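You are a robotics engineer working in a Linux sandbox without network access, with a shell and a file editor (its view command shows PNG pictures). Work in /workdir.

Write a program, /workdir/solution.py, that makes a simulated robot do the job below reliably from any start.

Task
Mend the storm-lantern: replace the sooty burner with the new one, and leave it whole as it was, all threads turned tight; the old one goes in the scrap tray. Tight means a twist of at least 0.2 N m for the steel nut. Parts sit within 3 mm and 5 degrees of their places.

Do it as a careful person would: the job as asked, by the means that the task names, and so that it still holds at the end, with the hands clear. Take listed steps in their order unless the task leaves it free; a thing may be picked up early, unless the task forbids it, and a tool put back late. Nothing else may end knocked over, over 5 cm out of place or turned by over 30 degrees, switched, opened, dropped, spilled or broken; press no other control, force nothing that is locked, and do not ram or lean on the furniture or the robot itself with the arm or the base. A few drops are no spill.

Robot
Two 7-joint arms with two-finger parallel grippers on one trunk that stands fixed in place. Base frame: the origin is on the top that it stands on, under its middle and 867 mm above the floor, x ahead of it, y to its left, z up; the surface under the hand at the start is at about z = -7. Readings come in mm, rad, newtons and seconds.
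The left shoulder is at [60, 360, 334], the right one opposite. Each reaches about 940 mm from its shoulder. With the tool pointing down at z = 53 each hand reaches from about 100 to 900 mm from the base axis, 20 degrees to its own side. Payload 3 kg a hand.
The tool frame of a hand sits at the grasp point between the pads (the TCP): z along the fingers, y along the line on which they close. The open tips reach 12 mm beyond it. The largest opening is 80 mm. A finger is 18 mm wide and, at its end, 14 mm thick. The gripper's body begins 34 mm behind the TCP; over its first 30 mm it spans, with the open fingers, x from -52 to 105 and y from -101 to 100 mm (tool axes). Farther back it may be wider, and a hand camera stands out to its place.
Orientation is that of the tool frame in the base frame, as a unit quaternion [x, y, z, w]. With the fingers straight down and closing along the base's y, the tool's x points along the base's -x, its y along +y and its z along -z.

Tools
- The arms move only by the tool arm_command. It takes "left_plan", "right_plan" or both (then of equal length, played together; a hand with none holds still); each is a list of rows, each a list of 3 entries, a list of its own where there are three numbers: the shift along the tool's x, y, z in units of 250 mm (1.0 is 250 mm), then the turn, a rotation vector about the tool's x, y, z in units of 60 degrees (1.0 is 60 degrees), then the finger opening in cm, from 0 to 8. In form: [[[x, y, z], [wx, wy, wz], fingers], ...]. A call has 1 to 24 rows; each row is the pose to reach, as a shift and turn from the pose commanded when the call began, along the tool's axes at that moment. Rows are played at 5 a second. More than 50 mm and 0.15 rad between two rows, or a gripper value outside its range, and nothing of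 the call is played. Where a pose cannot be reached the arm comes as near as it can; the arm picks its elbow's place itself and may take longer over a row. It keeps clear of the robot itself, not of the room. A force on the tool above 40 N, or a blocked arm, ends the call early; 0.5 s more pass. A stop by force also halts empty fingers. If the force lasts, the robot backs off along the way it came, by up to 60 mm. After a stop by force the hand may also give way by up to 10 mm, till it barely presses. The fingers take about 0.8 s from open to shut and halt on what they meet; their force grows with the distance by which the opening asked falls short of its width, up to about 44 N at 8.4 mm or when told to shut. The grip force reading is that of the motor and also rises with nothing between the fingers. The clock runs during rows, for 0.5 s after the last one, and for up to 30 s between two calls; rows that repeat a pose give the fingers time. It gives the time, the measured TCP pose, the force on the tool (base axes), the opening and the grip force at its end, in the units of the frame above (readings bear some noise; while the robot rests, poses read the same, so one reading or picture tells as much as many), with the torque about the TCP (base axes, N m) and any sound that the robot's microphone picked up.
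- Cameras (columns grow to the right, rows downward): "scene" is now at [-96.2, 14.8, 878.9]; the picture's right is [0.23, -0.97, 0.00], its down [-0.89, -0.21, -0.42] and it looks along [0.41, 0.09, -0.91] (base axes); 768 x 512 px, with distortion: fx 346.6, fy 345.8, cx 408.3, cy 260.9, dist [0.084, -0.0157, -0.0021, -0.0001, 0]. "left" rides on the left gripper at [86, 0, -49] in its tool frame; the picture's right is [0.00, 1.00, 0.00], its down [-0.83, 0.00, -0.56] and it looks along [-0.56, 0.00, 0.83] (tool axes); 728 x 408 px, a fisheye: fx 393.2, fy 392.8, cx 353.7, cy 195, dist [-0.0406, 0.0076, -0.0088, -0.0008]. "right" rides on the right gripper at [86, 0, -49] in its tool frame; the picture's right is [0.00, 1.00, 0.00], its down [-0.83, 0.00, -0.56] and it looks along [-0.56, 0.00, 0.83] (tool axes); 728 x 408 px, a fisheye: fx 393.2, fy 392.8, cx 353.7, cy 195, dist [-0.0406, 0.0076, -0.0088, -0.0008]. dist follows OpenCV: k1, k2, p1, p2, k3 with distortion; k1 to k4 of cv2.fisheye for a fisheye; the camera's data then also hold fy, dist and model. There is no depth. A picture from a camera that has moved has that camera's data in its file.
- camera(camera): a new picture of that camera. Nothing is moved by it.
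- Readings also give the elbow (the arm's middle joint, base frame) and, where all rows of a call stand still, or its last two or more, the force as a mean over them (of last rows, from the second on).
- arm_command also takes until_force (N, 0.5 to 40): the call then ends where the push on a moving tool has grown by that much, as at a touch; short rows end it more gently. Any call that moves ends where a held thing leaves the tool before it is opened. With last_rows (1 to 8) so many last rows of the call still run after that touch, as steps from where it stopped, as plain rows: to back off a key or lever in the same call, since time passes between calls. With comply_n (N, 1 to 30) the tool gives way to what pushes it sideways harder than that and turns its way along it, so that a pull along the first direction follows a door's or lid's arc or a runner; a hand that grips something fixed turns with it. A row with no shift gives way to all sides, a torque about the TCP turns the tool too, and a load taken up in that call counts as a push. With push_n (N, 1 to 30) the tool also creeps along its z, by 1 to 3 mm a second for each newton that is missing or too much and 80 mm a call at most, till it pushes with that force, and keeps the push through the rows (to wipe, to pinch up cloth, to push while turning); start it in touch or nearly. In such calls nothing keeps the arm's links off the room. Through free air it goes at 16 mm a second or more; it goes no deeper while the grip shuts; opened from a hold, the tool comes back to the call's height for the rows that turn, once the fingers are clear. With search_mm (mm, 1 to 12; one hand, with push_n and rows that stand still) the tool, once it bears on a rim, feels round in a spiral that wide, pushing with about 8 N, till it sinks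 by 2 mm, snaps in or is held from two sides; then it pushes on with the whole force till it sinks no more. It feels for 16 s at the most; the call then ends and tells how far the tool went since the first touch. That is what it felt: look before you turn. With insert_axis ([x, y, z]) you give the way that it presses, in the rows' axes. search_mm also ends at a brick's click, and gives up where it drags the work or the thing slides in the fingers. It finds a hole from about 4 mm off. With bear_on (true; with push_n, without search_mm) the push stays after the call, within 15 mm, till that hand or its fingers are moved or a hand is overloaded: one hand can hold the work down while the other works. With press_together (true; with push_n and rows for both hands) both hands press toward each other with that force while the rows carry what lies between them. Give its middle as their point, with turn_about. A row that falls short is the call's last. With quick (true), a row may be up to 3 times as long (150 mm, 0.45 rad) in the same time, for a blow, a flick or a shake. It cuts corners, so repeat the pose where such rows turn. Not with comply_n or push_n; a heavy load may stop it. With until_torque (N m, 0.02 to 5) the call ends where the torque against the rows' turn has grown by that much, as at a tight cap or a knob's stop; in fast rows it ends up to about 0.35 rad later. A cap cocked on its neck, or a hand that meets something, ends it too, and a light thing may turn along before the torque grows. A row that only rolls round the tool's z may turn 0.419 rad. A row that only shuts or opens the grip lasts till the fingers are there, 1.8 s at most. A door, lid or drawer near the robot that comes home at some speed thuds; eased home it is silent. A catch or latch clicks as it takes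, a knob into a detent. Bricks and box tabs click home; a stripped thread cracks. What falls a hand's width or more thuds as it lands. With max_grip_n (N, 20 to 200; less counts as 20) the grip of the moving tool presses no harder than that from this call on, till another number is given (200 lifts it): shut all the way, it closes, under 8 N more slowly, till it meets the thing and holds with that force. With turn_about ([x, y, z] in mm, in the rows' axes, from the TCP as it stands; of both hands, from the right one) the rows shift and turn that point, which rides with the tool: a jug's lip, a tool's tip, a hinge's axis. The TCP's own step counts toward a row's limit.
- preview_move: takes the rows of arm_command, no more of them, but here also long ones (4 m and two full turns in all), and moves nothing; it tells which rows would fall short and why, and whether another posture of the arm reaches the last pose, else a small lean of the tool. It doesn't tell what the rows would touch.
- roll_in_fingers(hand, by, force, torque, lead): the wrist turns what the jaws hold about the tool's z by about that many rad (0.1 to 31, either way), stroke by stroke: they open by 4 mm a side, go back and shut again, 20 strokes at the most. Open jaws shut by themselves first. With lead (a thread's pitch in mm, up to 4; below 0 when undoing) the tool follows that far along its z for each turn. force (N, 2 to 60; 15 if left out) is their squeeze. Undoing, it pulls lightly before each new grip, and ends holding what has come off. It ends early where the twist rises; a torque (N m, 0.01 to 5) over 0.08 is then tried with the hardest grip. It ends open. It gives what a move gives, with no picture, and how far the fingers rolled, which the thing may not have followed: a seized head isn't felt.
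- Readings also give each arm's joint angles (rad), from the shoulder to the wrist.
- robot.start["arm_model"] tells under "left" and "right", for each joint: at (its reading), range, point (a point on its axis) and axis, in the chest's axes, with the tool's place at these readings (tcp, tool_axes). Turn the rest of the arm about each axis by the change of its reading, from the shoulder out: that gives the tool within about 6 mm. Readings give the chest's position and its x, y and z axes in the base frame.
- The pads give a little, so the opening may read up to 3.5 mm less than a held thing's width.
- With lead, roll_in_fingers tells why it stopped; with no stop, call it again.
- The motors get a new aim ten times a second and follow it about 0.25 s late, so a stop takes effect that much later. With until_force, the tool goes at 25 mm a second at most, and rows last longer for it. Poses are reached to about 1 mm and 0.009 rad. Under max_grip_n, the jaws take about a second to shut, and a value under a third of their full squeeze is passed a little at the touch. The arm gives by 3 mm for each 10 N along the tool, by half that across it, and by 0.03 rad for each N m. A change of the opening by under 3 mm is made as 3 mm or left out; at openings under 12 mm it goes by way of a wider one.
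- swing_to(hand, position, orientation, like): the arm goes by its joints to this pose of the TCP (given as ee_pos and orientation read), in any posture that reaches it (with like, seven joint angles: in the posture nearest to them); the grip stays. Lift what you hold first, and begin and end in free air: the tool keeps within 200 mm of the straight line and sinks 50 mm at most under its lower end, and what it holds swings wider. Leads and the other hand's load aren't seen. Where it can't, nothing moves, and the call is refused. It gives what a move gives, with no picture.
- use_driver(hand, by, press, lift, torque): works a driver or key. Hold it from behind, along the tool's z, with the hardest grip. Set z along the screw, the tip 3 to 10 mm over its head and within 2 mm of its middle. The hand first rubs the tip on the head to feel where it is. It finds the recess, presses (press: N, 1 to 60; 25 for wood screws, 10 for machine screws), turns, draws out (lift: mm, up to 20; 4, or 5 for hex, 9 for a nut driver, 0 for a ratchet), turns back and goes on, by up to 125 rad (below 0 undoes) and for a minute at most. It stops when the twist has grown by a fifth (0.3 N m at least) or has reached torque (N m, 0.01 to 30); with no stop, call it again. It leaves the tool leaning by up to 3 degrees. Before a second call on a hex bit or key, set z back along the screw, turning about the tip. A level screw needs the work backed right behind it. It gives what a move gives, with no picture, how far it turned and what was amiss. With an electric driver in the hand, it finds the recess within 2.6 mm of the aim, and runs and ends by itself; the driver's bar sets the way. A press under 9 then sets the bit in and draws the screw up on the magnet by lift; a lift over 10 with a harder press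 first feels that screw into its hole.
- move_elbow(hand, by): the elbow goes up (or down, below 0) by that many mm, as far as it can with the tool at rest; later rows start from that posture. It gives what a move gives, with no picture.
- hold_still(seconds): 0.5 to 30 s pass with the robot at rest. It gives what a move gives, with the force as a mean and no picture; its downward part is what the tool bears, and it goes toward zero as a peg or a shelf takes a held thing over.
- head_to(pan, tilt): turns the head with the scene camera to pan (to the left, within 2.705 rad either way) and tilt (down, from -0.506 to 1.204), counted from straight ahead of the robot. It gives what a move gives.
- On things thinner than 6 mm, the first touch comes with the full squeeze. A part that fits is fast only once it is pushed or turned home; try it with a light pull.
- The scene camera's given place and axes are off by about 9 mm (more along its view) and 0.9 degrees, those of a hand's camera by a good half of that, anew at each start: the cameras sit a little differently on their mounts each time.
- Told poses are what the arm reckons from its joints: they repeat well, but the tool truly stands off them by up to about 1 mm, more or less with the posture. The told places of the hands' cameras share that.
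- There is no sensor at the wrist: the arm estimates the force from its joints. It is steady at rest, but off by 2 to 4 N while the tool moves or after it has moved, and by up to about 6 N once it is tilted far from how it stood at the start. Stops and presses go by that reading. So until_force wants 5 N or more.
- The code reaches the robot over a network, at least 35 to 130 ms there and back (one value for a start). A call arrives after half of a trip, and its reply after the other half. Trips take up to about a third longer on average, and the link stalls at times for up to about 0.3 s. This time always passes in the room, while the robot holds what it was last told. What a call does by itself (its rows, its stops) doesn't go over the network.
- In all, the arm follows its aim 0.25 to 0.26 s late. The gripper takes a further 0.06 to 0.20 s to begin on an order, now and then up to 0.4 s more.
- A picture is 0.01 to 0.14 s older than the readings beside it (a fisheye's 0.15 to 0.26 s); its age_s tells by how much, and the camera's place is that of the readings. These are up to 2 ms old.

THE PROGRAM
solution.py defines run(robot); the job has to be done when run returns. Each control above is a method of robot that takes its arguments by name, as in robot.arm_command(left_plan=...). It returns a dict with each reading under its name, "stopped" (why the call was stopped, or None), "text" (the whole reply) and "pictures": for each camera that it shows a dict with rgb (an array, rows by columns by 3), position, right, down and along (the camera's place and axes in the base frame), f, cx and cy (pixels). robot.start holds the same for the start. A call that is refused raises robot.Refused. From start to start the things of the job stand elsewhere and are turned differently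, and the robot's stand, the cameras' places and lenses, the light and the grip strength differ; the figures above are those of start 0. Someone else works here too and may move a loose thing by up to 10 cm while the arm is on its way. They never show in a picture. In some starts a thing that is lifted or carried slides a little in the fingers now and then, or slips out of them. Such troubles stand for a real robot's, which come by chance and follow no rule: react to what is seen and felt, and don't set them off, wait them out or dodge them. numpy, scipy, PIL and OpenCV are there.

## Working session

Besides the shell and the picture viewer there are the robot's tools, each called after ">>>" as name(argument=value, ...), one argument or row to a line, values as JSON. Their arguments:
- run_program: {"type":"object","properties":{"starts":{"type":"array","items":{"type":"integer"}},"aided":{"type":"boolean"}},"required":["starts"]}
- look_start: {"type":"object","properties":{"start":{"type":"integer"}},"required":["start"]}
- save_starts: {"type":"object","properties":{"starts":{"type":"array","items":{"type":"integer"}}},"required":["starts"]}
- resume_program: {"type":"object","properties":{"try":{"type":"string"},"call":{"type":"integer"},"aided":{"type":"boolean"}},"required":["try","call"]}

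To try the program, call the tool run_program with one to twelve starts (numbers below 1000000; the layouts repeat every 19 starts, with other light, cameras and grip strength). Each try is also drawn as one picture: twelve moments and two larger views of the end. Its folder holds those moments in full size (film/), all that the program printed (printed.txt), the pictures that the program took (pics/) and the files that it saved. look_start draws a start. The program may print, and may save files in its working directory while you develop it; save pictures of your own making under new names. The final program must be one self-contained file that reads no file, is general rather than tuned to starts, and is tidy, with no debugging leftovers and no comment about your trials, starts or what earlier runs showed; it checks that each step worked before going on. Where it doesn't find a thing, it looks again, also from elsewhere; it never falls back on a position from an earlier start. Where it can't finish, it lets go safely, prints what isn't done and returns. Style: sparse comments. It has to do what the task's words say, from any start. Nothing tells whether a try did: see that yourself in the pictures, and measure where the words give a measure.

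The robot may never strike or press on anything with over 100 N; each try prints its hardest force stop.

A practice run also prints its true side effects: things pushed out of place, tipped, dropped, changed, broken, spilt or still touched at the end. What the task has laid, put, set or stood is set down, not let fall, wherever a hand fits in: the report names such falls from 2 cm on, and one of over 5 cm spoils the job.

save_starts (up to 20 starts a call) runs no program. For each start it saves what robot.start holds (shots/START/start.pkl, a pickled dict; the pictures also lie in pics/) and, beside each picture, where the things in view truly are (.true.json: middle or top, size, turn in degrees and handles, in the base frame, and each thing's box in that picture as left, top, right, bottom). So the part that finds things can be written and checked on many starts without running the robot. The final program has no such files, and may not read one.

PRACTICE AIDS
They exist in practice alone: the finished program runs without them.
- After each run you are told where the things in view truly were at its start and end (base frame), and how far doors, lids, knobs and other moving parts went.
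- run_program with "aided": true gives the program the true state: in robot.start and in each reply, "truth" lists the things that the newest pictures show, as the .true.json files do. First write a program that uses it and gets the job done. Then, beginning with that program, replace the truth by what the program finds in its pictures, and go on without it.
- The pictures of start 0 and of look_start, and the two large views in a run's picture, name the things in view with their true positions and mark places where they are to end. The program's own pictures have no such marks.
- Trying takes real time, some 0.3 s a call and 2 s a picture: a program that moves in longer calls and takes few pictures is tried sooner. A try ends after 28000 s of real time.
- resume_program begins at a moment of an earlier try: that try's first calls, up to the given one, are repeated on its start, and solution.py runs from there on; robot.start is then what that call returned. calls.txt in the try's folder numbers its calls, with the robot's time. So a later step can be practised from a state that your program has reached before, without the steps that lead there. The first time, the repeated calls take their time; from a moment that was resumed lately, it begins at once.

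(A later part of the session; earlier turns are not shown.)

>>> run_program(
  starts=[1,13,5,3],
  aided=true,
)

```text
start 1: the program ran to its end; ended at 223 s after 107 calls; force stops 0; side effects: none; picture: runs/009_start1/film.png
truly, at the start (base frame, mm): red lantern tank middle [248.0, -30.0, 99.0], turned -102.0 degrees; new burner middle [302.0, 185.0, 29.0], turned -39.0 degrees; glass chimney middle [248.0, -30.0, 110.0], turned -102.0 degrees; red lantern hood middle [248.0, -30.0, 179.0], turned -102.0 degrees; steel nut middle [259.0, 24.0, 179.0], turned -102.0 degrees; steel nut middle [237.0, -84.0, 179.0], turned -102.0 degrees; sooty burner middle [248.0, -30.0, 68.0], turned -102.0 degrees; scrap top [240.0, -207.0, 10.0], turned -110.0 degrees; filter tap middle [615.0, -541.0, 185.0], turned to 0.0 degrees (shut 0.0, open 90.0); nut cracker lever middle [660.0, 17.0, 204.0], turned to -75.0 degrees (shut -75.0, open 4.0); soda maker head middle [746.0, -306.0, 323.0], turned to 80.0 degrees (shut 0.0, open 80.0); pressing cup middle [647.0, 287.0, 199.0], slid to 82.0 (shut 0.0, open 82.0); filter top middle [754.0, -526.0, 347.0], turned -84.0 degrees; mug middle [472.0, -463.0, 43.0], turned -64.0 degrees; soda bottle middle [569.0, -204.0, 97.0], turned -84.0 degrees; gas button middle [801.0, -300.0, 332.0], slid to -0.0 (shut 0.0, open 5.0)
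truly, at the end (base frame, mm): red lantern tank middle [248.0, -25.0, 99.0], turned -105.0 degrees; new burner middle [302.0, 184.0, 29.0], turned -39.0 degrees; glass chimney middle [248.0, -24.0, 110.0], turned -104.0 degrees; red lantern hood middle [248.0, -25.0, 179.0], turned -104.0 degrees; steel nut middle [262.0, 28.0, 180.0], turned 93.0 degrees; steel nut middle [235.0, -78.0, 179.0], turned -104.0 degrees; sooty burner middle [248.0, -25.0, 68.0], turned -121.0 degrees; scrap top [240.0, -209.0, 10.0], turned -110.0 degrees; burner stand middle [282.0, 116.0, 14.0], turned -90.0 degrees; lantern work board middle [247.0, -84.0, 2.0], turned -90.0 degrees; scrap tray middle [240.0, -209.0, 17.0], turned -110.0 degrees; coffee bean jar middle [418.0, 594.0, 47.0], turned -84.0 degrees; orange half middle [389.0, 320.0, 28.0], turned -84.0 degrees; orange half middle [458.0, 289.0, 28.0], turned -84.0 degrees; coffee caddy middle [298.0, 491.0, 40.0], turned -84.0 degrees; pressing cup middle [647.0, 287.0, 199.0], slid to 82.0 (shut 0.0, open 82.0)
truly, parts that move: filter tap turns from 0 (shut) to 90 (open) degrees: 0 at the start, 0 to 0 on the way, 0 at the end; nut cracker lever turns from -75 (shut) to 4 (open) degrees: -75 at the start, -75 to -75 on the way, -75 at the end; soda maker head turns from 0 (shut) to 80 (open) degrees: 80 at the start, 80 to 80 on the way, 80 at the end; pressing cup slides from 0 (shut) to 82 (open) mm: 82 at the start, 82 to 82 on the way, 82 at the end; gas button slides from 0 (shut) to 5 (open) mm: -0 at the start, -0 to -0 on the way, -0 at the end
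   T n tank [248 -25  99] y-104 t0 | el nut [261  28 180] y108 t0 | el nut [234 -78 179] y-103 t0
tight r t 217.7 p [258.1  25.1 188. ] err [-0.9  1.1  0.7] yaw 228.8/228.6 q7 -2.899 w 26.2 gf 28.1 f [0.7 3.7 0. ] tz 0.1  
     T n tank [248 -25  99] y-104 t0 | el nut [261  28 180] y103 t0 | el nut [234 -78 179] y-103 t0
tight r t 218.9 p [257.9  25.2 188. ] err [-1.1  1.2  0.7] yaw 223.7/223.6 q7 -2.81 w 26.2 gf 28.2 f [0.1 4.1 0.4] tz -0.05  
     T n tank [248 -25  99] y-104 t0 | el nut [262  28 180] y98 t0 | el nut [234 -78 179] y-104 t0
tight r t 220.2 p [258.5  25.5 187.9] err [-0.5  1.5  0.6] yaw 218.5/218.6 q7 -2.723 w 26.2 gf 28.4 f [-2.2  4.1  3.3] tz 0.14  
     T n tank [248 -25  99] y-105 t0 | el nut [262  28 180] y93 t0 | el nut [235 -78 179] y-104 t0
open r t 222.0 p [258.5  25.5 187.8] err [-0.5  1.5  0.5] yaw 218.5/218.6 q7 -2.721 w 30.1 gf 0.1 f [0.2 0.3 1.6] tz 0.12  
     T n tank [248 -25  99] y-105 t0 | el nut [262  28 180] y93 t0 | el nut [235 -78 179] y-104 t0

start 13: the program ran to its end; ended at 207 s after 93 calls; force stops 0; side effects: none; picture: runs/009_start13/film.png
truly, at the start (base frame, mm): red lantern tank middle [226.0, -2.0, 99.0], turned -88.0 degrees; new burner middle [170.0, 165.0, 30.0], turned 41.0 degrees; glass chimney middle [226.0, -2.0, 111.0], turned -88.0 degrees; red lantern hood middle [226.0, -2.0, 179.0], turned -88.0 degrees; steel nut middle [224.0, 53.0, 179.0], turned -88.0 degrees; steel nut middle [228.0, -57.0, 179.0], turned -88.0 degrees; sooty burner middle [226.0, -2.0, 68.0], turned -88.0 degrees; scrap top [270.0, -246.0, 11.0], turned -88.0 degrees; soda maker head middle [704.0, -265.0, 324.0], turned to 80.0 degrees (shut 0.0, open 80.0); filter top middle [692.0, -485.0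, 348.0], turned -89.0 degrees; gas button middle [759.0, -264.0, 332.0], slid to -0.0 (shut 0.0, open 5.0); filter tap middle [552.0, -487.0, 185.0], turned to 0.0 degrees (shut 0.0, open 90.0); nut cracker lever middle [648.0, 65.0, 204.0], turned to -75.0 degrees (shut -75.0, open 4.0); filter crock middle [670.0, -485.0, 218.0], turned -89.0 degrees; soda maker middle [696.0, -265.0, 163.0], turned -89.0 degrees; pressing cup middle [661.0, 335.0, 199.0], slid to 82.0 (shut 0.0, open 82.0)
truly, at the end (base frame, mm): red lantern tank middle [223.0, -4.0, 99.0], turned -98.0 degrees; new burner middle [170.0, 164.0, 30.0], turned 41.0 degrees; glass chimney middle [225.0, -4.0, 111.0], turned -99.0 degrees; red lantern hood middle [223.0, -4.0, 179.0], turned -98.0 degrees; steel nut middle [231.0, 50.0, 179.0], turned -129.0 degrees; steel nut middle [216.0, -59.0, 179.0], turned -98.0 degrees; sooty burner middle [230.0, -5.0, 73.0], turned -101.0 degrees; scrap top [269.0, -247.0, 11.0], turned -88.0 degrees; lantern work board middle [226.0, -4.0, 2.0], turned -88.0 degrees; burner stand middle [254.0, 198.0, 14.0], turned -88.0 degrees; scrap tray middle [269.0, -247.0, 18.0], turned -88.0 degrees; pressing cup middle [661.0, 335.0, 199.0], slid to 82.0 (shut 0.0, open 82.0); coffee caddy middle [332.0, 570.0, 40.0], turned -89.0 degrees; soda bottle middle [538.0, -147.0, 98.0], turned -89.0 degrees; coffee bean jar middle [461.0, 662.0, 48.0], turned -89.0 degrees; pecan middle [551.0, -22.0, 8.0], turned -9.0 degrees
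truly, parts that move: soda maker head turns from 0 (shut) to 80 (open) degrees: 80 at the start, 80 to 80 on the way, 80 at the end; gas button slides from 0 (shut) to 5 (open) mm: -0 at the start, -0 to -0 on the way, -0 at the end; filter tap turns from 0 (shut) to 90 (open) degrees: 0 at the start, 0 to 0 on the way, 0 at the end; nut cracker lever turns from -75 (shut) to 4 (open) degrees: -75 at the start, -75 to -75 on the way, -75 at the end; pressing cup slides from 0 (shut) to 82 (open) mm: 82 at the start, 82 to 82 on the way, 82 at the end
 T n tank [221  -1 103] y-95 t3 | el nut [222  55 183] y-126 t3 | el nut [211 -55 183] y-95 t3
more r t 201.3 p [227.3  52.6 190.9] err [-0.4 -0.5  0. ] yaw -25.3/-25.4 q7 1.599 w 25.5 gf 48.4 f [ 1.7 -1.3 -3. ] tz 0.37  
     T n tank [220  -1 103] y-96 t3 | el nut [221  55 183] y-126 t3 | el nut [209 -54 184] y-96 t3
more r t 202.6 p [227.5  52.  190.8] err [-0.2 -1.1 -0.1] yaw -26.8/-26.9 q7 1.627 w 25.5 gf 48.0 f [ 4.3 -4.3 -0.6] tz 0.34  
     T n tank [219  -2 103] y-97 t4 | el nut [221  55 183] y-128 t4 | el nut [207 -54 184] y-97 t4
more r t 203.9 p [227.8  51.6 190.6] err [ 0.1 -1.5 -0.3] yaw -28.2/-28.4 q7 1.655 w 25.5 gf 48.3 f [ 2.7 -2.8 -0.4] tz 0.29  
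     T n tank [218  -2 104] y-99 t4 | el nut [222  54 182] y-129 t4 | el nut [205 -54 184] y-99 t4
open r t 206.2 p [228.2  52.2 190.3] err [ 0.5 -0.9 -0.6] yaw -28.5/-28.4 q7 1.655 w 30.4 gf 0.0 f [-0.8 -1.1  1. ] tz -0.01  
     T n tank [223  -4  99] y-98 t0 | el nut [231  50 179] y-129 t0 | el nut [216 -59 179] y-98 t0

start 5: the program ran to its end; ended at 266 s after 111 calls; force stops 0; side effects: none; picture: runs/009_start5/film.png
truly, at the start (base frame, mm): red lantern tank middle [258.0, 32.0, 100.0], turned -114.0 degrees; new burner middle [182.0, 175.0, 30.0], turned 65.0 degrees; glass chimney middle [258.0, 32.0, 111.0], turned -114.0 degrees; red lantern hood middle [258.0, 32.0, 180.0], turned -114.0 degrees; steel nut middle [280.0, 82.0, 180.0], turned -114.0 degrees; steel nut middle [236.0, -19.0, 180.0], turned -114.0 degrees; sooty burner middle [258.0, 32.0, 69.0], turned -114.0 degrees; scrap top [296.0, -145.0, 11.0], turned -91.0 degrees; soda maker head middle [700.0, -177.0, 324.0], turned to 80.0 degrees (shut 0.0, open 80.0); gas button middle [755.0, -178.0, 332.0], slid to -0.0 (shut 0.0, open 5.0); filter top middle [681.0, -397.0, 348.0], turned -91.0 degrees; soda maker middle [692.0, -177.0, 163.0], turned -91.0 degrees; filter crock middle [658.0, -397.0, 218.0], turned -91.0 degrees; filter tap middle [541.0, -395.0, 185.0], turned to 0.0 degrees (shut 0.0, open 90.0); nut cracker lever middle [654.0, 154.0, 204.0], turned to -75.0 degrees (shut -75.0, open 4.0); soda bottle middle [537.0, -54.0, 98.0], turned -91.0 degrees
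truly, at the end (base frame, mm): red lantern tank middle [257.0, 33.0, 100.0], turned -115.0 degrees; new burner middle [180.0, 172.0, 30.0], turned 65.0 degrees; glass chimney middle [258.0, 32.0, 111.0], turned -115.0 degrees; red lantern hood middle [257.0, 33.0, 180.0], turned -115.0 degrees; steel nut middle [280.0, 82.0, 180.0], turned -38.0 degrees; steel nut middle [234.0, -17.0, 180.0], turned -115.0 degrees; sooty burner middle [258.0, 27.0, 74.0], turned -123.0 degrees; scrap top [294.0, -148.0, 11.0], turned -91.0 degrees; lantern work board middle [263.0, 98.0, 2.0], turned -91.0 degrees; burner stand middle [302.0, 297.0, 14.0], turned -91.0 degrees; scrap tray middle [294.0, -148.0, 18.0], turned -91.0 degrees; soda bottle middle [537.0, -54.0, 98.0], turned -91.0 degrees; pecan middle [554.0, 70.0, 8.0], turned -11.0 degrees; pressing cup middle [675.0, 423.0, 200.0], slid to 82.0 (shut 0.0, open 82.0); pecan middle [553.0, 15.0, 8.0], turned -11.0 degrees; nut cracker lever middle [654.0, 154.0, 204.0], turned to -75.0 degrees (shut -75.0, open 4.0)
truly, parts that move: soda maker head turns from 0 (shut) to 80 (open) degrees: 80 at the start, 80 to 80 on the way, 80 at the end; gas button slides from 0 (shut) to 5 (open) mm: -0 at the start, -0 to -0 on the way, -0 at the end; filter tap turns from 0 (shut) to 90 (open) degrees: 0 at the start, 0 to 0 on the way, 0 at the end; nut cracker lever turns from -75 (shut) to 4 (open) degrees: -75 at the start, -75 to -75 on the way, -75 at the end; pressing cup slides from 0 (shut) to 82 (open) mm: 82 at the start, 82 to 82 on the way, 82 at the end
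k [257  33 100] y-115 t0 | el nut [280  83 180] y-35 t0 | el nut [235 -18 180] y-115 t0
more r t 260.7 p [279.7  81.4 188. ] err [0.  0.1 0. ] yaw -112.0/-112.8 q7 -3.201 w 25.5 gf 42.9 f [ 4.3 -0.7 -0.2] tz 0.23  
     T n tank [257  33 100] y-115 t0 | el nut [280  83 180] y-36 t0 | el nut [234 -17 180] y-115 t0
more r t 262.1 p [279.7  81.4 188. ] err [0.  0.1 0. ] yaw -113.3/-114.3 q7 -3.176 w 25.5 gf 43.5 f [ 3.9 -0.3  1.7] tz 0.19  
     T n tank [257  33 100] y-115 t0 | el nut [280  83 180] y-37 t0 | el nut [234 -17 180] y-115 t0
more r t 263.4 p [279.8  81.4 188. ] err [0.1 0.1 0. ] yaw -114.7/-115.8 q7 -3.152 w 25.5 gf 43.2 f [ 3.1 -0.7  3.3] tz 0.32  
     T n tank [257  33 100] y-115 t0 | el nut [280  82 180] y-38 t0 | el nut [234 -17 180] y-115 t0
open r t 265.0 p [279.8  81.4 187.9] err [ 0.1  0.1 -0.1] yaw -115.4/-115.8 q7 -3.142 w 29.5 gf 0.0 f [ 2.8 -1.4  1.9] tz -0.03  
     T n tank [257  33 100] y-115 t0 | el nut [280  82 180] y-38 t0 | el nut [234 -17 180] y-115 t0

start 3: the program ran to its end; ended at 228 s after 103 calls; force stops 0; side effects: none; picture: runs/009_start3/film.png
truly, at the start (base frame, mm): red lantern tank middle [273.0, 106.0, 94.0], turned -105.0 degrees; new burner middle [243.0, 342.0, 24.0], turned -178.0 degrees; glass chimney middle [273.0, 106.0, 105.0], turned -105.0 degrees; red lantern hood middle [273.0, 106.0, 174.0], turned -105.0 degrees; steel nut middle [287.0, 159.0, 174.0], turned -105.0 degrees; steel nut middle [259.0, 53.0, 174.0], turned -105.0 degrees; sooty burner middle [273.0, 106.0, 63.0], turned -105.0 degrees; scrap top [289.0, -154.0, 5.0], turned -94.0 degrees; soda maker head middle [710.0, -203.0, 318.0], turned to 80.0 degrees (shut 0.0, open 80.0); gas button middle [765.0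, -205.0, 327.0], slid to -0.0 (shut 0.0, open 5.0); filter top middle [685.0, -422.0, 342.0], turned -93.0 degrees; soda maker middle [702.0, -202.0, 157.0], turned -93.0 degrees; filter crock middle [662.0, -421.0, 212.0], turned -93.0 degrees; nut cracker lever middle [674.0, 129.0, 198.0], turned to -75.0 degrees (shut -75.0, open 4.0); filter tap middle [545.0, -415.0, 179.0], turned to 0.0 degrees (shut 0.0, open 90.0); pressing cup middle [703.0, 398.0, 194.0], slid to 82.0 (shut 0.0, open 82.0)
truly, at the end (base frame, mm): red lantern tank middle [274.0, 110.0, 94.0], turned -104.0 degrees; new burner middle [243.0, 341.0, 24.0], turned -178.0 degrees; glass chimney middle [274.0, 111.0, 105.0], turned -104.0 degrees; red lantern hood middle [274.0, 110.0, 174.0], turned -104.0 degrees; steel nut middle [287.0, 163.0, 174.0], turned 146.0 degrees; steel nut middle [261.0, 56.0, 174.0], turned -104.0 degrees; sooty burner middle [274.0, 109.0, 63.0], turned -104.0 degrees; scrap top [289.0, -155.0, 5.0], turned -94.0 degrees; lantern work board middle [270.0, 92.0, -3.0], turned -94.0 degrees; burner stand middle [317.0, 289.0, 8.0], turned -94.0 degrees; pecan middle [572.0, 49.0, 3.0], turned -13.0 degrees; soda bottle middle [551.0, -75.0, 92.0], turned -93.0 degrees; nut cracker lever middle [674.0, 129.0, 198.0], turned to -75.0 degrees (shut -75.0, open 4.0); scrap tray middle [289.0, -155.0, 12.0], turned -94.0 degrees; pressing cup middle [703.0, 398.0, 194.0], slid to 82.0 (shut 0.0, open 82.0); pecan middle [569.0, -6.0, 3.0], turned -13.0 degrees
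truly, parts that move: soda maker head turns from 0 (shut) to 80 (open) degrees: 80 at the start, 80 to 80 on the way, 80 at the end; gas button slides from 0 (shut) to 5 (open) mm: -0 at the start, -0 to -0 on the way, -0 at the end; nut cracker lever turns from -75 (shut) to 4 (open) degrees: -75 at the start, -75 to -75 on the way, -75 at the end; filter tap turns from 0 (shut) to 90 (open) degrees: 0 at the start, 0 to 0 on the way, 0 at the end; pressing cup slides from 0 (shut) to 82 (open) mm: 82 at the start, 82 to 82 on the way, 82 at the end
110  94] y-104 t0 | el nut [287 163 175] y150 t0 | el nut [261  56 174] y-104 t0
more r t 222.7 p [286.4 159.4 182. ] err [-0.1  0.   0. ] yaw -106.4/-106.2 q7 -3.081 w 25.8 gf 20.5 f [-2.7  1.3  1.2] tz 0.02  
     T n tank [274 110  94] y-104 t0 | el nut [287 163 175] y149 t0 | el nut [261  56 174] y-104 t0
more r t 224.2 p [286.3 159.5 182. ] err [-0.2  0.1  0. ] yaw -107.7/-107.7 q7 -3.06 w 25.8 gf 20.5 f [-3.1  0.7  1.3] tz 0.07  
     T n tank [274 110  94] y-104 t0 | el nut [287 163 175] y148 t0 | el nut [261  56 174] y-104 t0
more r t 225.6 p [286.2 159.5 182. ] err [-0.3  0.1  0. ] yaw -109.2/-109.2 q7 -3.033 w 25.8 gf 20.8 f [-2.   1.   0.8] tz 0.05  
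     T n tank [274 110  94] y-104 t0 | el nut [287 163 174] y146 t0 | el nut [261  56 174] y-104 t0
open r t 227.3 p [286.3 159.5 181.9] err [-0.2  0.1 -0.1] yaw -109.2/-109.2 q7 -3.033 w 29.6 gf 0.0 f [-1.4  0.8  0.6] tz 0.08  
     T n tank [274 110  94] y-104 t0 | el nut [287 163 174] y146 t0 | el nut [261  56 174] y-104 t0
```

```bash
cd /workdir && f() { cat runs/$1/printed.txt | sed -e 's/ q7 [-0-9.]*//; s/ r t [0-9.]* p \[[^]]*\]//; s/ *T n tank/ ::/' | tr -s ' ' | awk '/^ ::/{sub(/\| el nut[^|]*$/,""); printf "%s", $0; next}{printf "\n%s", $0}' | cut -c1-260; }; f 009_start13; f 009_start5 | tail -32
```

```text
window -43.657751334789836 269.34224866521015 1
grip err [ 0.2 0.5 -0.3] yaw -43.5/-43.7 w 25.8 gf 29.0 f [-0.9 -1. 1.2] tz 0.01 
break err [ 0.2 0.4 -0.3] yaw -43.1/-42.7 w 25.8 gf 29.4 f [-1.3 -1.5 2.1] tz -0.1 
break err [ 0.2 0.4 -0.3] yaw -41.8/-41.7 w 25.8 gf 28.5 f [-0.5 -1.9 1.7] tz -0.03 
break err [ 0.2 0.4 -0.3] yaw -41.0/-40.7 w 25.8 gf 29.7 f [ 0.4 -0.9 1.2] tz -0.06 
break err [ 0.2 0.4 -0.3] yaw -40.1/-39.7 w 25.8 gf 28.7 f [ 0.9 -0.5 1.9] tz 0.02 
break err [ 0.2 0.4 -0.3] yaw -38.9/-38.7 w 25.8 gf 28.6 f [ 0.4 -0.8 2.4] tz 0.02 
break err [ 0.2 0.4 -0.3] yaw -37.9/-37.7 w 25.8 gf 28.8 f [-0.6 -1.7 1.3] tz 0.0 
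break err [ 0.2 0.4 -0.3] yaw -37.0/-36.7 w 25.8 gf 29.0 f [-0.3 -1.2 1.3] tz -0.05 
break err [ 0.2 0.4 -0.3] yaw -35.7/-35.7 w 25.8 gf 28.1 f [-0.8 -1.2 2.1] tz -0.04 
free err [ 0.7 0.3 -0.5] yaw -3.7/-3.7 w 25.8 gf 28.2 f [-0.2 -0.2 0.8] tz 0.07  :: [227 -2 99] y-88 t0 | el nut [224 53 185] y-21 t0 
off err [ 0.6 0.3 -0.2] yaw -3.7/-3.7 w 25.8 gf 27.6 f [ 0.2 -0.7 1.9] tz -0.01 
hi err [ 0.9 0.8 -0.6] yaw 269.0/269.3 w 25.8 gf 27.4 f [-1. -1.2 -1.2] tz 0.0 
STOP nuton (0, 0) err [0.4 0.3 0.8] yaw 269.4/269.3 w 25.8 gf 28.0 f [-1.1 -0.7 2.9] tz 0.1 stopped in row 11 (right hand): the force on the tool changed by as much as was asked; the commanded pose now lies on the row's line, as far along as the tool got  :: [
nuton (0.8, 0) err [-0.01 0.6 0.9 ] yaw 269.4/269.4 w 25.6 gf 27.7 f [-1.5 -1.7 4.7] tz 0.1  :: [226 -1 99] y-88 t0 | el nut [224 54 185] y-107 t0 
STOP nuton (0, 0.8) err [-0.3 0.71 14.6 ] yaw 269.4/269.4 w 25.6 gf 27.8 f [ 0.3 -1.8 0.8] tz 0.0 stopped in row 5 (right hand): the force on the tool changed by as much as was asked; the commanded pose now lies on the row's line, as far along as the tool got 
STOP nuton (-1.6, 0) err [ 0.42 -0.5 15.1 ] yaw 269.4/269.4 w 25.6 gf 27.6 f [-0.4 -1.4 0.7] tz 0.05 stopped in row 5 (right hand): the force on the tool changed by as much as was asked; the commanded pose now lies on the row's line, as far along as the tool g
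STOP nuton (0, -1.6) err [-0.1 0.38 15.2 ] yaw 269.4/269.4 w 25.6 gf 27.1 f [ 0.6 -2.9 0.9] tz 0.06 stopped in row 6 (right hand): the force on the tool changed by as much as was asked; the commanded pose now lies on the row's line, as far along as the tool go
STOP nuton (2.6, 0) err [-0.33 -1. 1.1 ] yaw 269.5/269.4 w 25.6 gf 27.2 f [-1. -1.8 3.6] tz 0.15 stopped in row 12 (right hand): the force on the tool changed by as much as was asked; the commanded pose now lies on the row's line, as far along as the tool got 
STOP nuton (0, 2.6) err [ 0.4 0.33 15.4 ] yaw 269.5/269.5 w 25.6 gf 26.8 f [-0.4 -0.4 1.4] tz 0.15 stopped in row 5 (right hand): the force on the tool changed by as much as was asked; the commanded pose now lies on the row's line, as far along as the tool got
nuton (0, 0) err [-0.6 1.3 1.1] yaw 269.5/269.5 w 25.6 gf 27.0 f [-0.7 3.8 2.5] tz -0.02  :: [226 0 99] y-88 t0 | el nut [224 54 185] y-106 t0 
n [224. 53. 187.3]
doup err [-0.7 1.4 0.77] yaw -43.6/-43.7 w 25.6 gf 27.0 f [1.4 4.8 3.6] tz 0.07  :: [226 -1 99] y-88 t0 | el nut [223 54 185] y-59 t0 
doup err [-0.6 0.7 0.84] yaw -43.8/-43.7 w 26.2 gf 27.1 f [-0.6 2.2 1.9] tz 0.12  :: [225 0 99] y-87 t0 | el nut [222 55 184] y-12 t0 
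doup err [-0.1 1.3 0.71] yaw -43.8/-43.7 w 25.6 gf 26.9 f [-0.3 3. 1.5] tz 0.08  :: [225 1 99] y-87 t0 | el nut [222 56 183] y33 t0 
doup err [0.3 1.5 1.08] yaw -44.0/-43.7 w 25.8 gf 24.6 f [0.7 4.6 1.9] tz 0.09  :: [226 1 100] y-88 t1 | el nut [224 55 183] y91 t1 
doup err [-0.5 1.3 1.45] yaw -44.2/-43.7 w 26.2 gf 27.1 f [1.1 2.6 2.3] tz 0.3  :: [224 2 100] y-87 t0 | el nut [221 56 182] y139 t0 
doup err [-0.3 2.1 1.12] yaw -43.8/-43.7 w 25.6 gf 26.8 f [-0.6 5.9 3.4] tz 0.03  :: [223 4 100] y-87 t0 | el nut [220 59 181] y-178 t0 
doup err [-0.2 0.9 0.58] yaw 246.4/246.3 w 26.2 gf 27.7 f [-1.1 4. 2.4] tz 0.05  :: [227 6 99] y-90 t0 | el nut [227 61 180] y158 t0 
last err [-0.2 0.6 0. ] yaw 269.4/269.3 w 25.5 gf 48.0 f [-0.8 1. 0.6] tz 0.0 
STOP tight err [3.7 0.1 3.6] yaw -22.4/-43.7 w 25.5 gf 47.9 f [ 2.8 -0.8 -0.8] tz 0.13 stopped in row 14 (right hand): the torque grew by the amount asked; the commanded pose is now the measured one  :: [221 0 103] y-94 t3 | el nut [221 55 183] y-124 t3 
rest err [ 0.3 -0.1 -0.2] yaw -22.8/-22.4 w 25.5 gf 48.1 f [ 3.2 -1.2 0.9] tz 0.28 
more err [ 0.4 -0.6 -0.1] yaw -24.1/-23.9 w 25.5 gf 47.8 f [ 3.3 -1. -0.6] tz 0.36  :: [221 -1 103] y-95 t3 | el nut [222 55 183] y-126 t3 
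more err [-0.4 -0.5 0. ] yaw -25.3/-25.4 w 25.5 gf 48.4 f [ 1.7 -1.3 -3. ] tz 0.37  :: [220 -1 103] y-96 t3 | el nut [221 55 183] y-126 t3 
more err [-0.2 -1.1 -0.1] yaw -26.8/-26.9 w 25.5 gf 48.0 f [ 4.3 -4.3 -0.6] tz 0.34  :: [219 -2 103] y-97 t4 | el nut [221 55 183] y-128 t4 
more err [ 0.1 -1.5 -0.3] yaw -28.2/-28.4 w 25.5 gf 48.3 f [ 2.7 -2.8 -0.4] tz 0.29  :: [218 -2 104] y-99 t4 | el nut [222 54 182] y-129 t4 
open err [ 0.5 -0.9 -0.6] yaw -28.5/-28.4 w 30.4 gf 0.0 f [-0.8 -1.1 1. ] tz -0.01  :: [223 -4 99] y-98 t0 | el nut [231 50 179] y-129 t0 
 
nuton (0, 0) err [0.1 0.6 0.8] yaw 264.1/264.5 w 25.8 gf 28.7 f [5.2 2.2 2.8] tz 0.09  :: [259 32 100] y-113 t0 | el nut [280 83 186] y-175 t0 
nuton (0.8, 0) err [0.12 0.1 0.9 ] yaw 264.2/264.5 w 25.6 gf 27.9 f [ 1.9 -0.3 3.6] tz 0.17  :: [259 33 100] y-113 t0 | el nut [281 84 186] y-173 t0 
nuton (0, 0.8) err [0.1 1.28 1.3 ] yaw 264.1/264.5 w 25.6 gf 27.7 f [2.6 5.1 2.2] tz 0.02  :: [259 33 100] y-113 t0 | el nut [281 84 186] y-172 t0 
STOP nuton (-1.6, 0) err [ 0.35 0.29 15.1 ] yaw 264.6/264.5 w 25.6 gf 27.7 f [ 3.2 1.6 -2.5] tz 0.08 stopped in row 6 (right hand): the force on the tool changed by as much as was asked; the commanded pose now lies on the row's line, as far along as the tool g
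STOP nuton (0, -1.6) err [ 0.09 -0.45 15. ] yaw 264.6/264.6 w 25.6 gf 27.2 f [ 2.3 -0.9 0.2] tz 0.06 stopped in row 5 (right hand): the force on the tool changed by as much as was asked; the commanded pose now lies on the row's line, as far along as the tool g
STOP nuton (2.6, 0) err [-0.55 0.51 15. ] yaw 264.6/264.6 w 25.6 gf 28.0 f [2.6 0.2 2.3] tz 0.15 stopped in row 5 (right hand): the force on the tool changed by as much as was asked; the commanded pose now lies on the row's line, as far along as the tool got  
STOP nuton (0, 2.6) err [ 0.51 -0.25 15. ] yaw 264.6/264.6 w 25.6 gf 28.2 f [1.6 0.8 1.3] tz 0.09 stopped in row 5 (right hand): the force on the tool changed by as much as was asked; the commanded pose now lies on the row's line, as far along as the tool got 
STOP nuton (0, 0) err [-0.3 0.6 15.1] yaw 264.6/264.6 w 25.6 gf 27.7 f [ 1.6 -0.8 -1.1] tz 0.03 stopped in row 6 (right hand): the force on the tool changed by as much as was asked; the commanded pose now lies on the row's line, as far along as the tool got  :
n [280. 82. 188.3]
doup err [1.2 0.9 1.78] yaw 18.5/18.5 w 25.6 gf 27.8 f [3.6 4.7 2.5] tz 0.18  :: [259 33 100] y-113 t0 | el nut [281 83 186] y-58 t0 
doup err [1.3 1.5 1.87] yaw 18.1/18.5 w 25.6 gf 28.0 f [7.4 4.6 1.1] tz 0.09  :: [259 33 100] y-113 t1 | el nut [280 83 186] y62 t1 
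doup err [2. 0.9 1.95] yaw 18.1/18.5 w 25.6 gf 23.7 f [6.6 6.5 2.5] tz -0.01  :: [259 33 101] y-114 t1 | el nut [280 83 186] y-177 t1 
doup err [1.9 1.6 2.23] yaw 17.8/18.5 w 25.6 gf 27.5 f [7.3 6.1 3.3] tz 0.02  :: [259 33 101] y-114 t1 | el nut [280 83 185] y-58 t1 
doup err [1.8 1.2 1.92] yaw 18.2/18.5 w 25.8 gf 23.1 f [7.3 6.1 1.2] tz -0.03  :: [259 33 101] y-114 t1 | el nut [280 83 185] y63 t1 
doup err [2.6 2. 3.9] yaw 18.1/18.5 w 25.6 gf 27.3 f [7.7 6.5 5.6] tz -0.07  :: [258 34 102] y-114 t2 | el nut [278 83 186] y-179 t2 
doup err [3.1 2.7 4.78] yaw 18.2/18.5 w 25.6 gf 23.3 f [8.8 7.6 6.5] tz 0.03  :: [258 35 102] y-114 t2 | el nut [278 83 186] y-57 t2 
doup err [3.1 3. 6.38] yaw 85.4/85.5 w 25.6 gf 25.6 f [10.8 9. 9.7] tz -0.04  :: [260 33 103] y-117 t3 | el nut [283 78 187] y129 t3 
last err [ 3.4 0.7 12. ] yaw 264.2/264.5 w 12.2 gf 7.0 f [ 5.8 -2.9 25.3] tz -0.07 
tight err [ 5.8 3.4 12.1] yaw 18.5/18.5 w 10.3 gf 0.1 f [15. 5.6 22.1] tz 0.16  :: [260 34 100] y-116 t0 | el nut [284 84 180] y-140 t0 
rest err [ 5.4 3.4 12.1] yaw 18.6/18.5 w 10.3 gf 0.0 f [14.1 5.4 22.3] tz 0.16 
last err [0.6 0.4 0.2] yaw 264.5/264.5 w 25.5 gf 43.5 f [5.1 2.9 0.6] tz 0.05 
tight err [2. 0.3 1.1] yaw 18.6/18.5 w 25.5 gf 43.0 f [7.3 2.3 1.6] tz 0.07  :: [257 32 100] y-115 t1 | el nut [279 81 181] y-26 t1 
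rest err [1.9 0.4 1. ] yaw 18.5/18.5 w 25.5 gf 43.2 f [7. 2.4 1.4] tz 0.05 
last err [-0.1 -1. -0.3] yaw 264.7/264.5 w 25.6 gf 42.9 f [ 3.3 -1.5 -0.5] tz 0.11 
STOP tight err [-0.3 -0.7 -0.3] yaw -109.8/18.5 w 25.5 gf 42.4 f [ 2.6 -0.8 -1.2] tz -0.14 stopped in row 6 (right hand): the torque grew by the amount asked; the commanded pose is now the measured one  :: [257 33 100] y-115 t0 | el nut [280 83 180] y-35 t0 
rest err [0. 0. 0.] yaw -109.5/-109.8 w 25.5 gf 43.6 f [ 2.7 -1. -1. ] tz -0.11 
more err [0. 0.1 0. ] yaw -110.3/-111.3 w 25.5 gf 42.5 f [3.2 0.4 0.1] tz 0.26  :: [257 33 100] y-115 t0 | el nut [280 83 180] y-35 t0 
more err [0. 0.1 0. ] yaw -112.0/-112.8 w 25.5 gf 42.9 f [ 4.3 -0.7 -0.2] tz 0.23  :: [257 33 100] y-115 t0 | el nut [280 83 180] y-36 t0 
more err [0. 0.1 0. ] yaw -113.3/-114.3 w 25.5 gf 43.5 f [ 3.9 -0.3 1.7] tz 0.19  :: [257 33 100] y-115 t0 | el nut [280 83 180] y-37 t0 
more err [0.1 0.1 0. ] yaw -114.7/-115.8 w 25.5 gf 43.2 f [ 3.1 -0.7 3.3] tz 0.32  :: [257 33 100] y-115 t0 | el nut [280 82 180] y-38 t0 
open err [ 0.1 0.1 -0.1] yaw -115.4/-115.8 w 29.5 gf 0.0 f [ 2.8 -1.4 1.9] tz -0.03  :: [257 33 100] y-115 t0 | el nut [280 82 180] y-38 t0 
 
```

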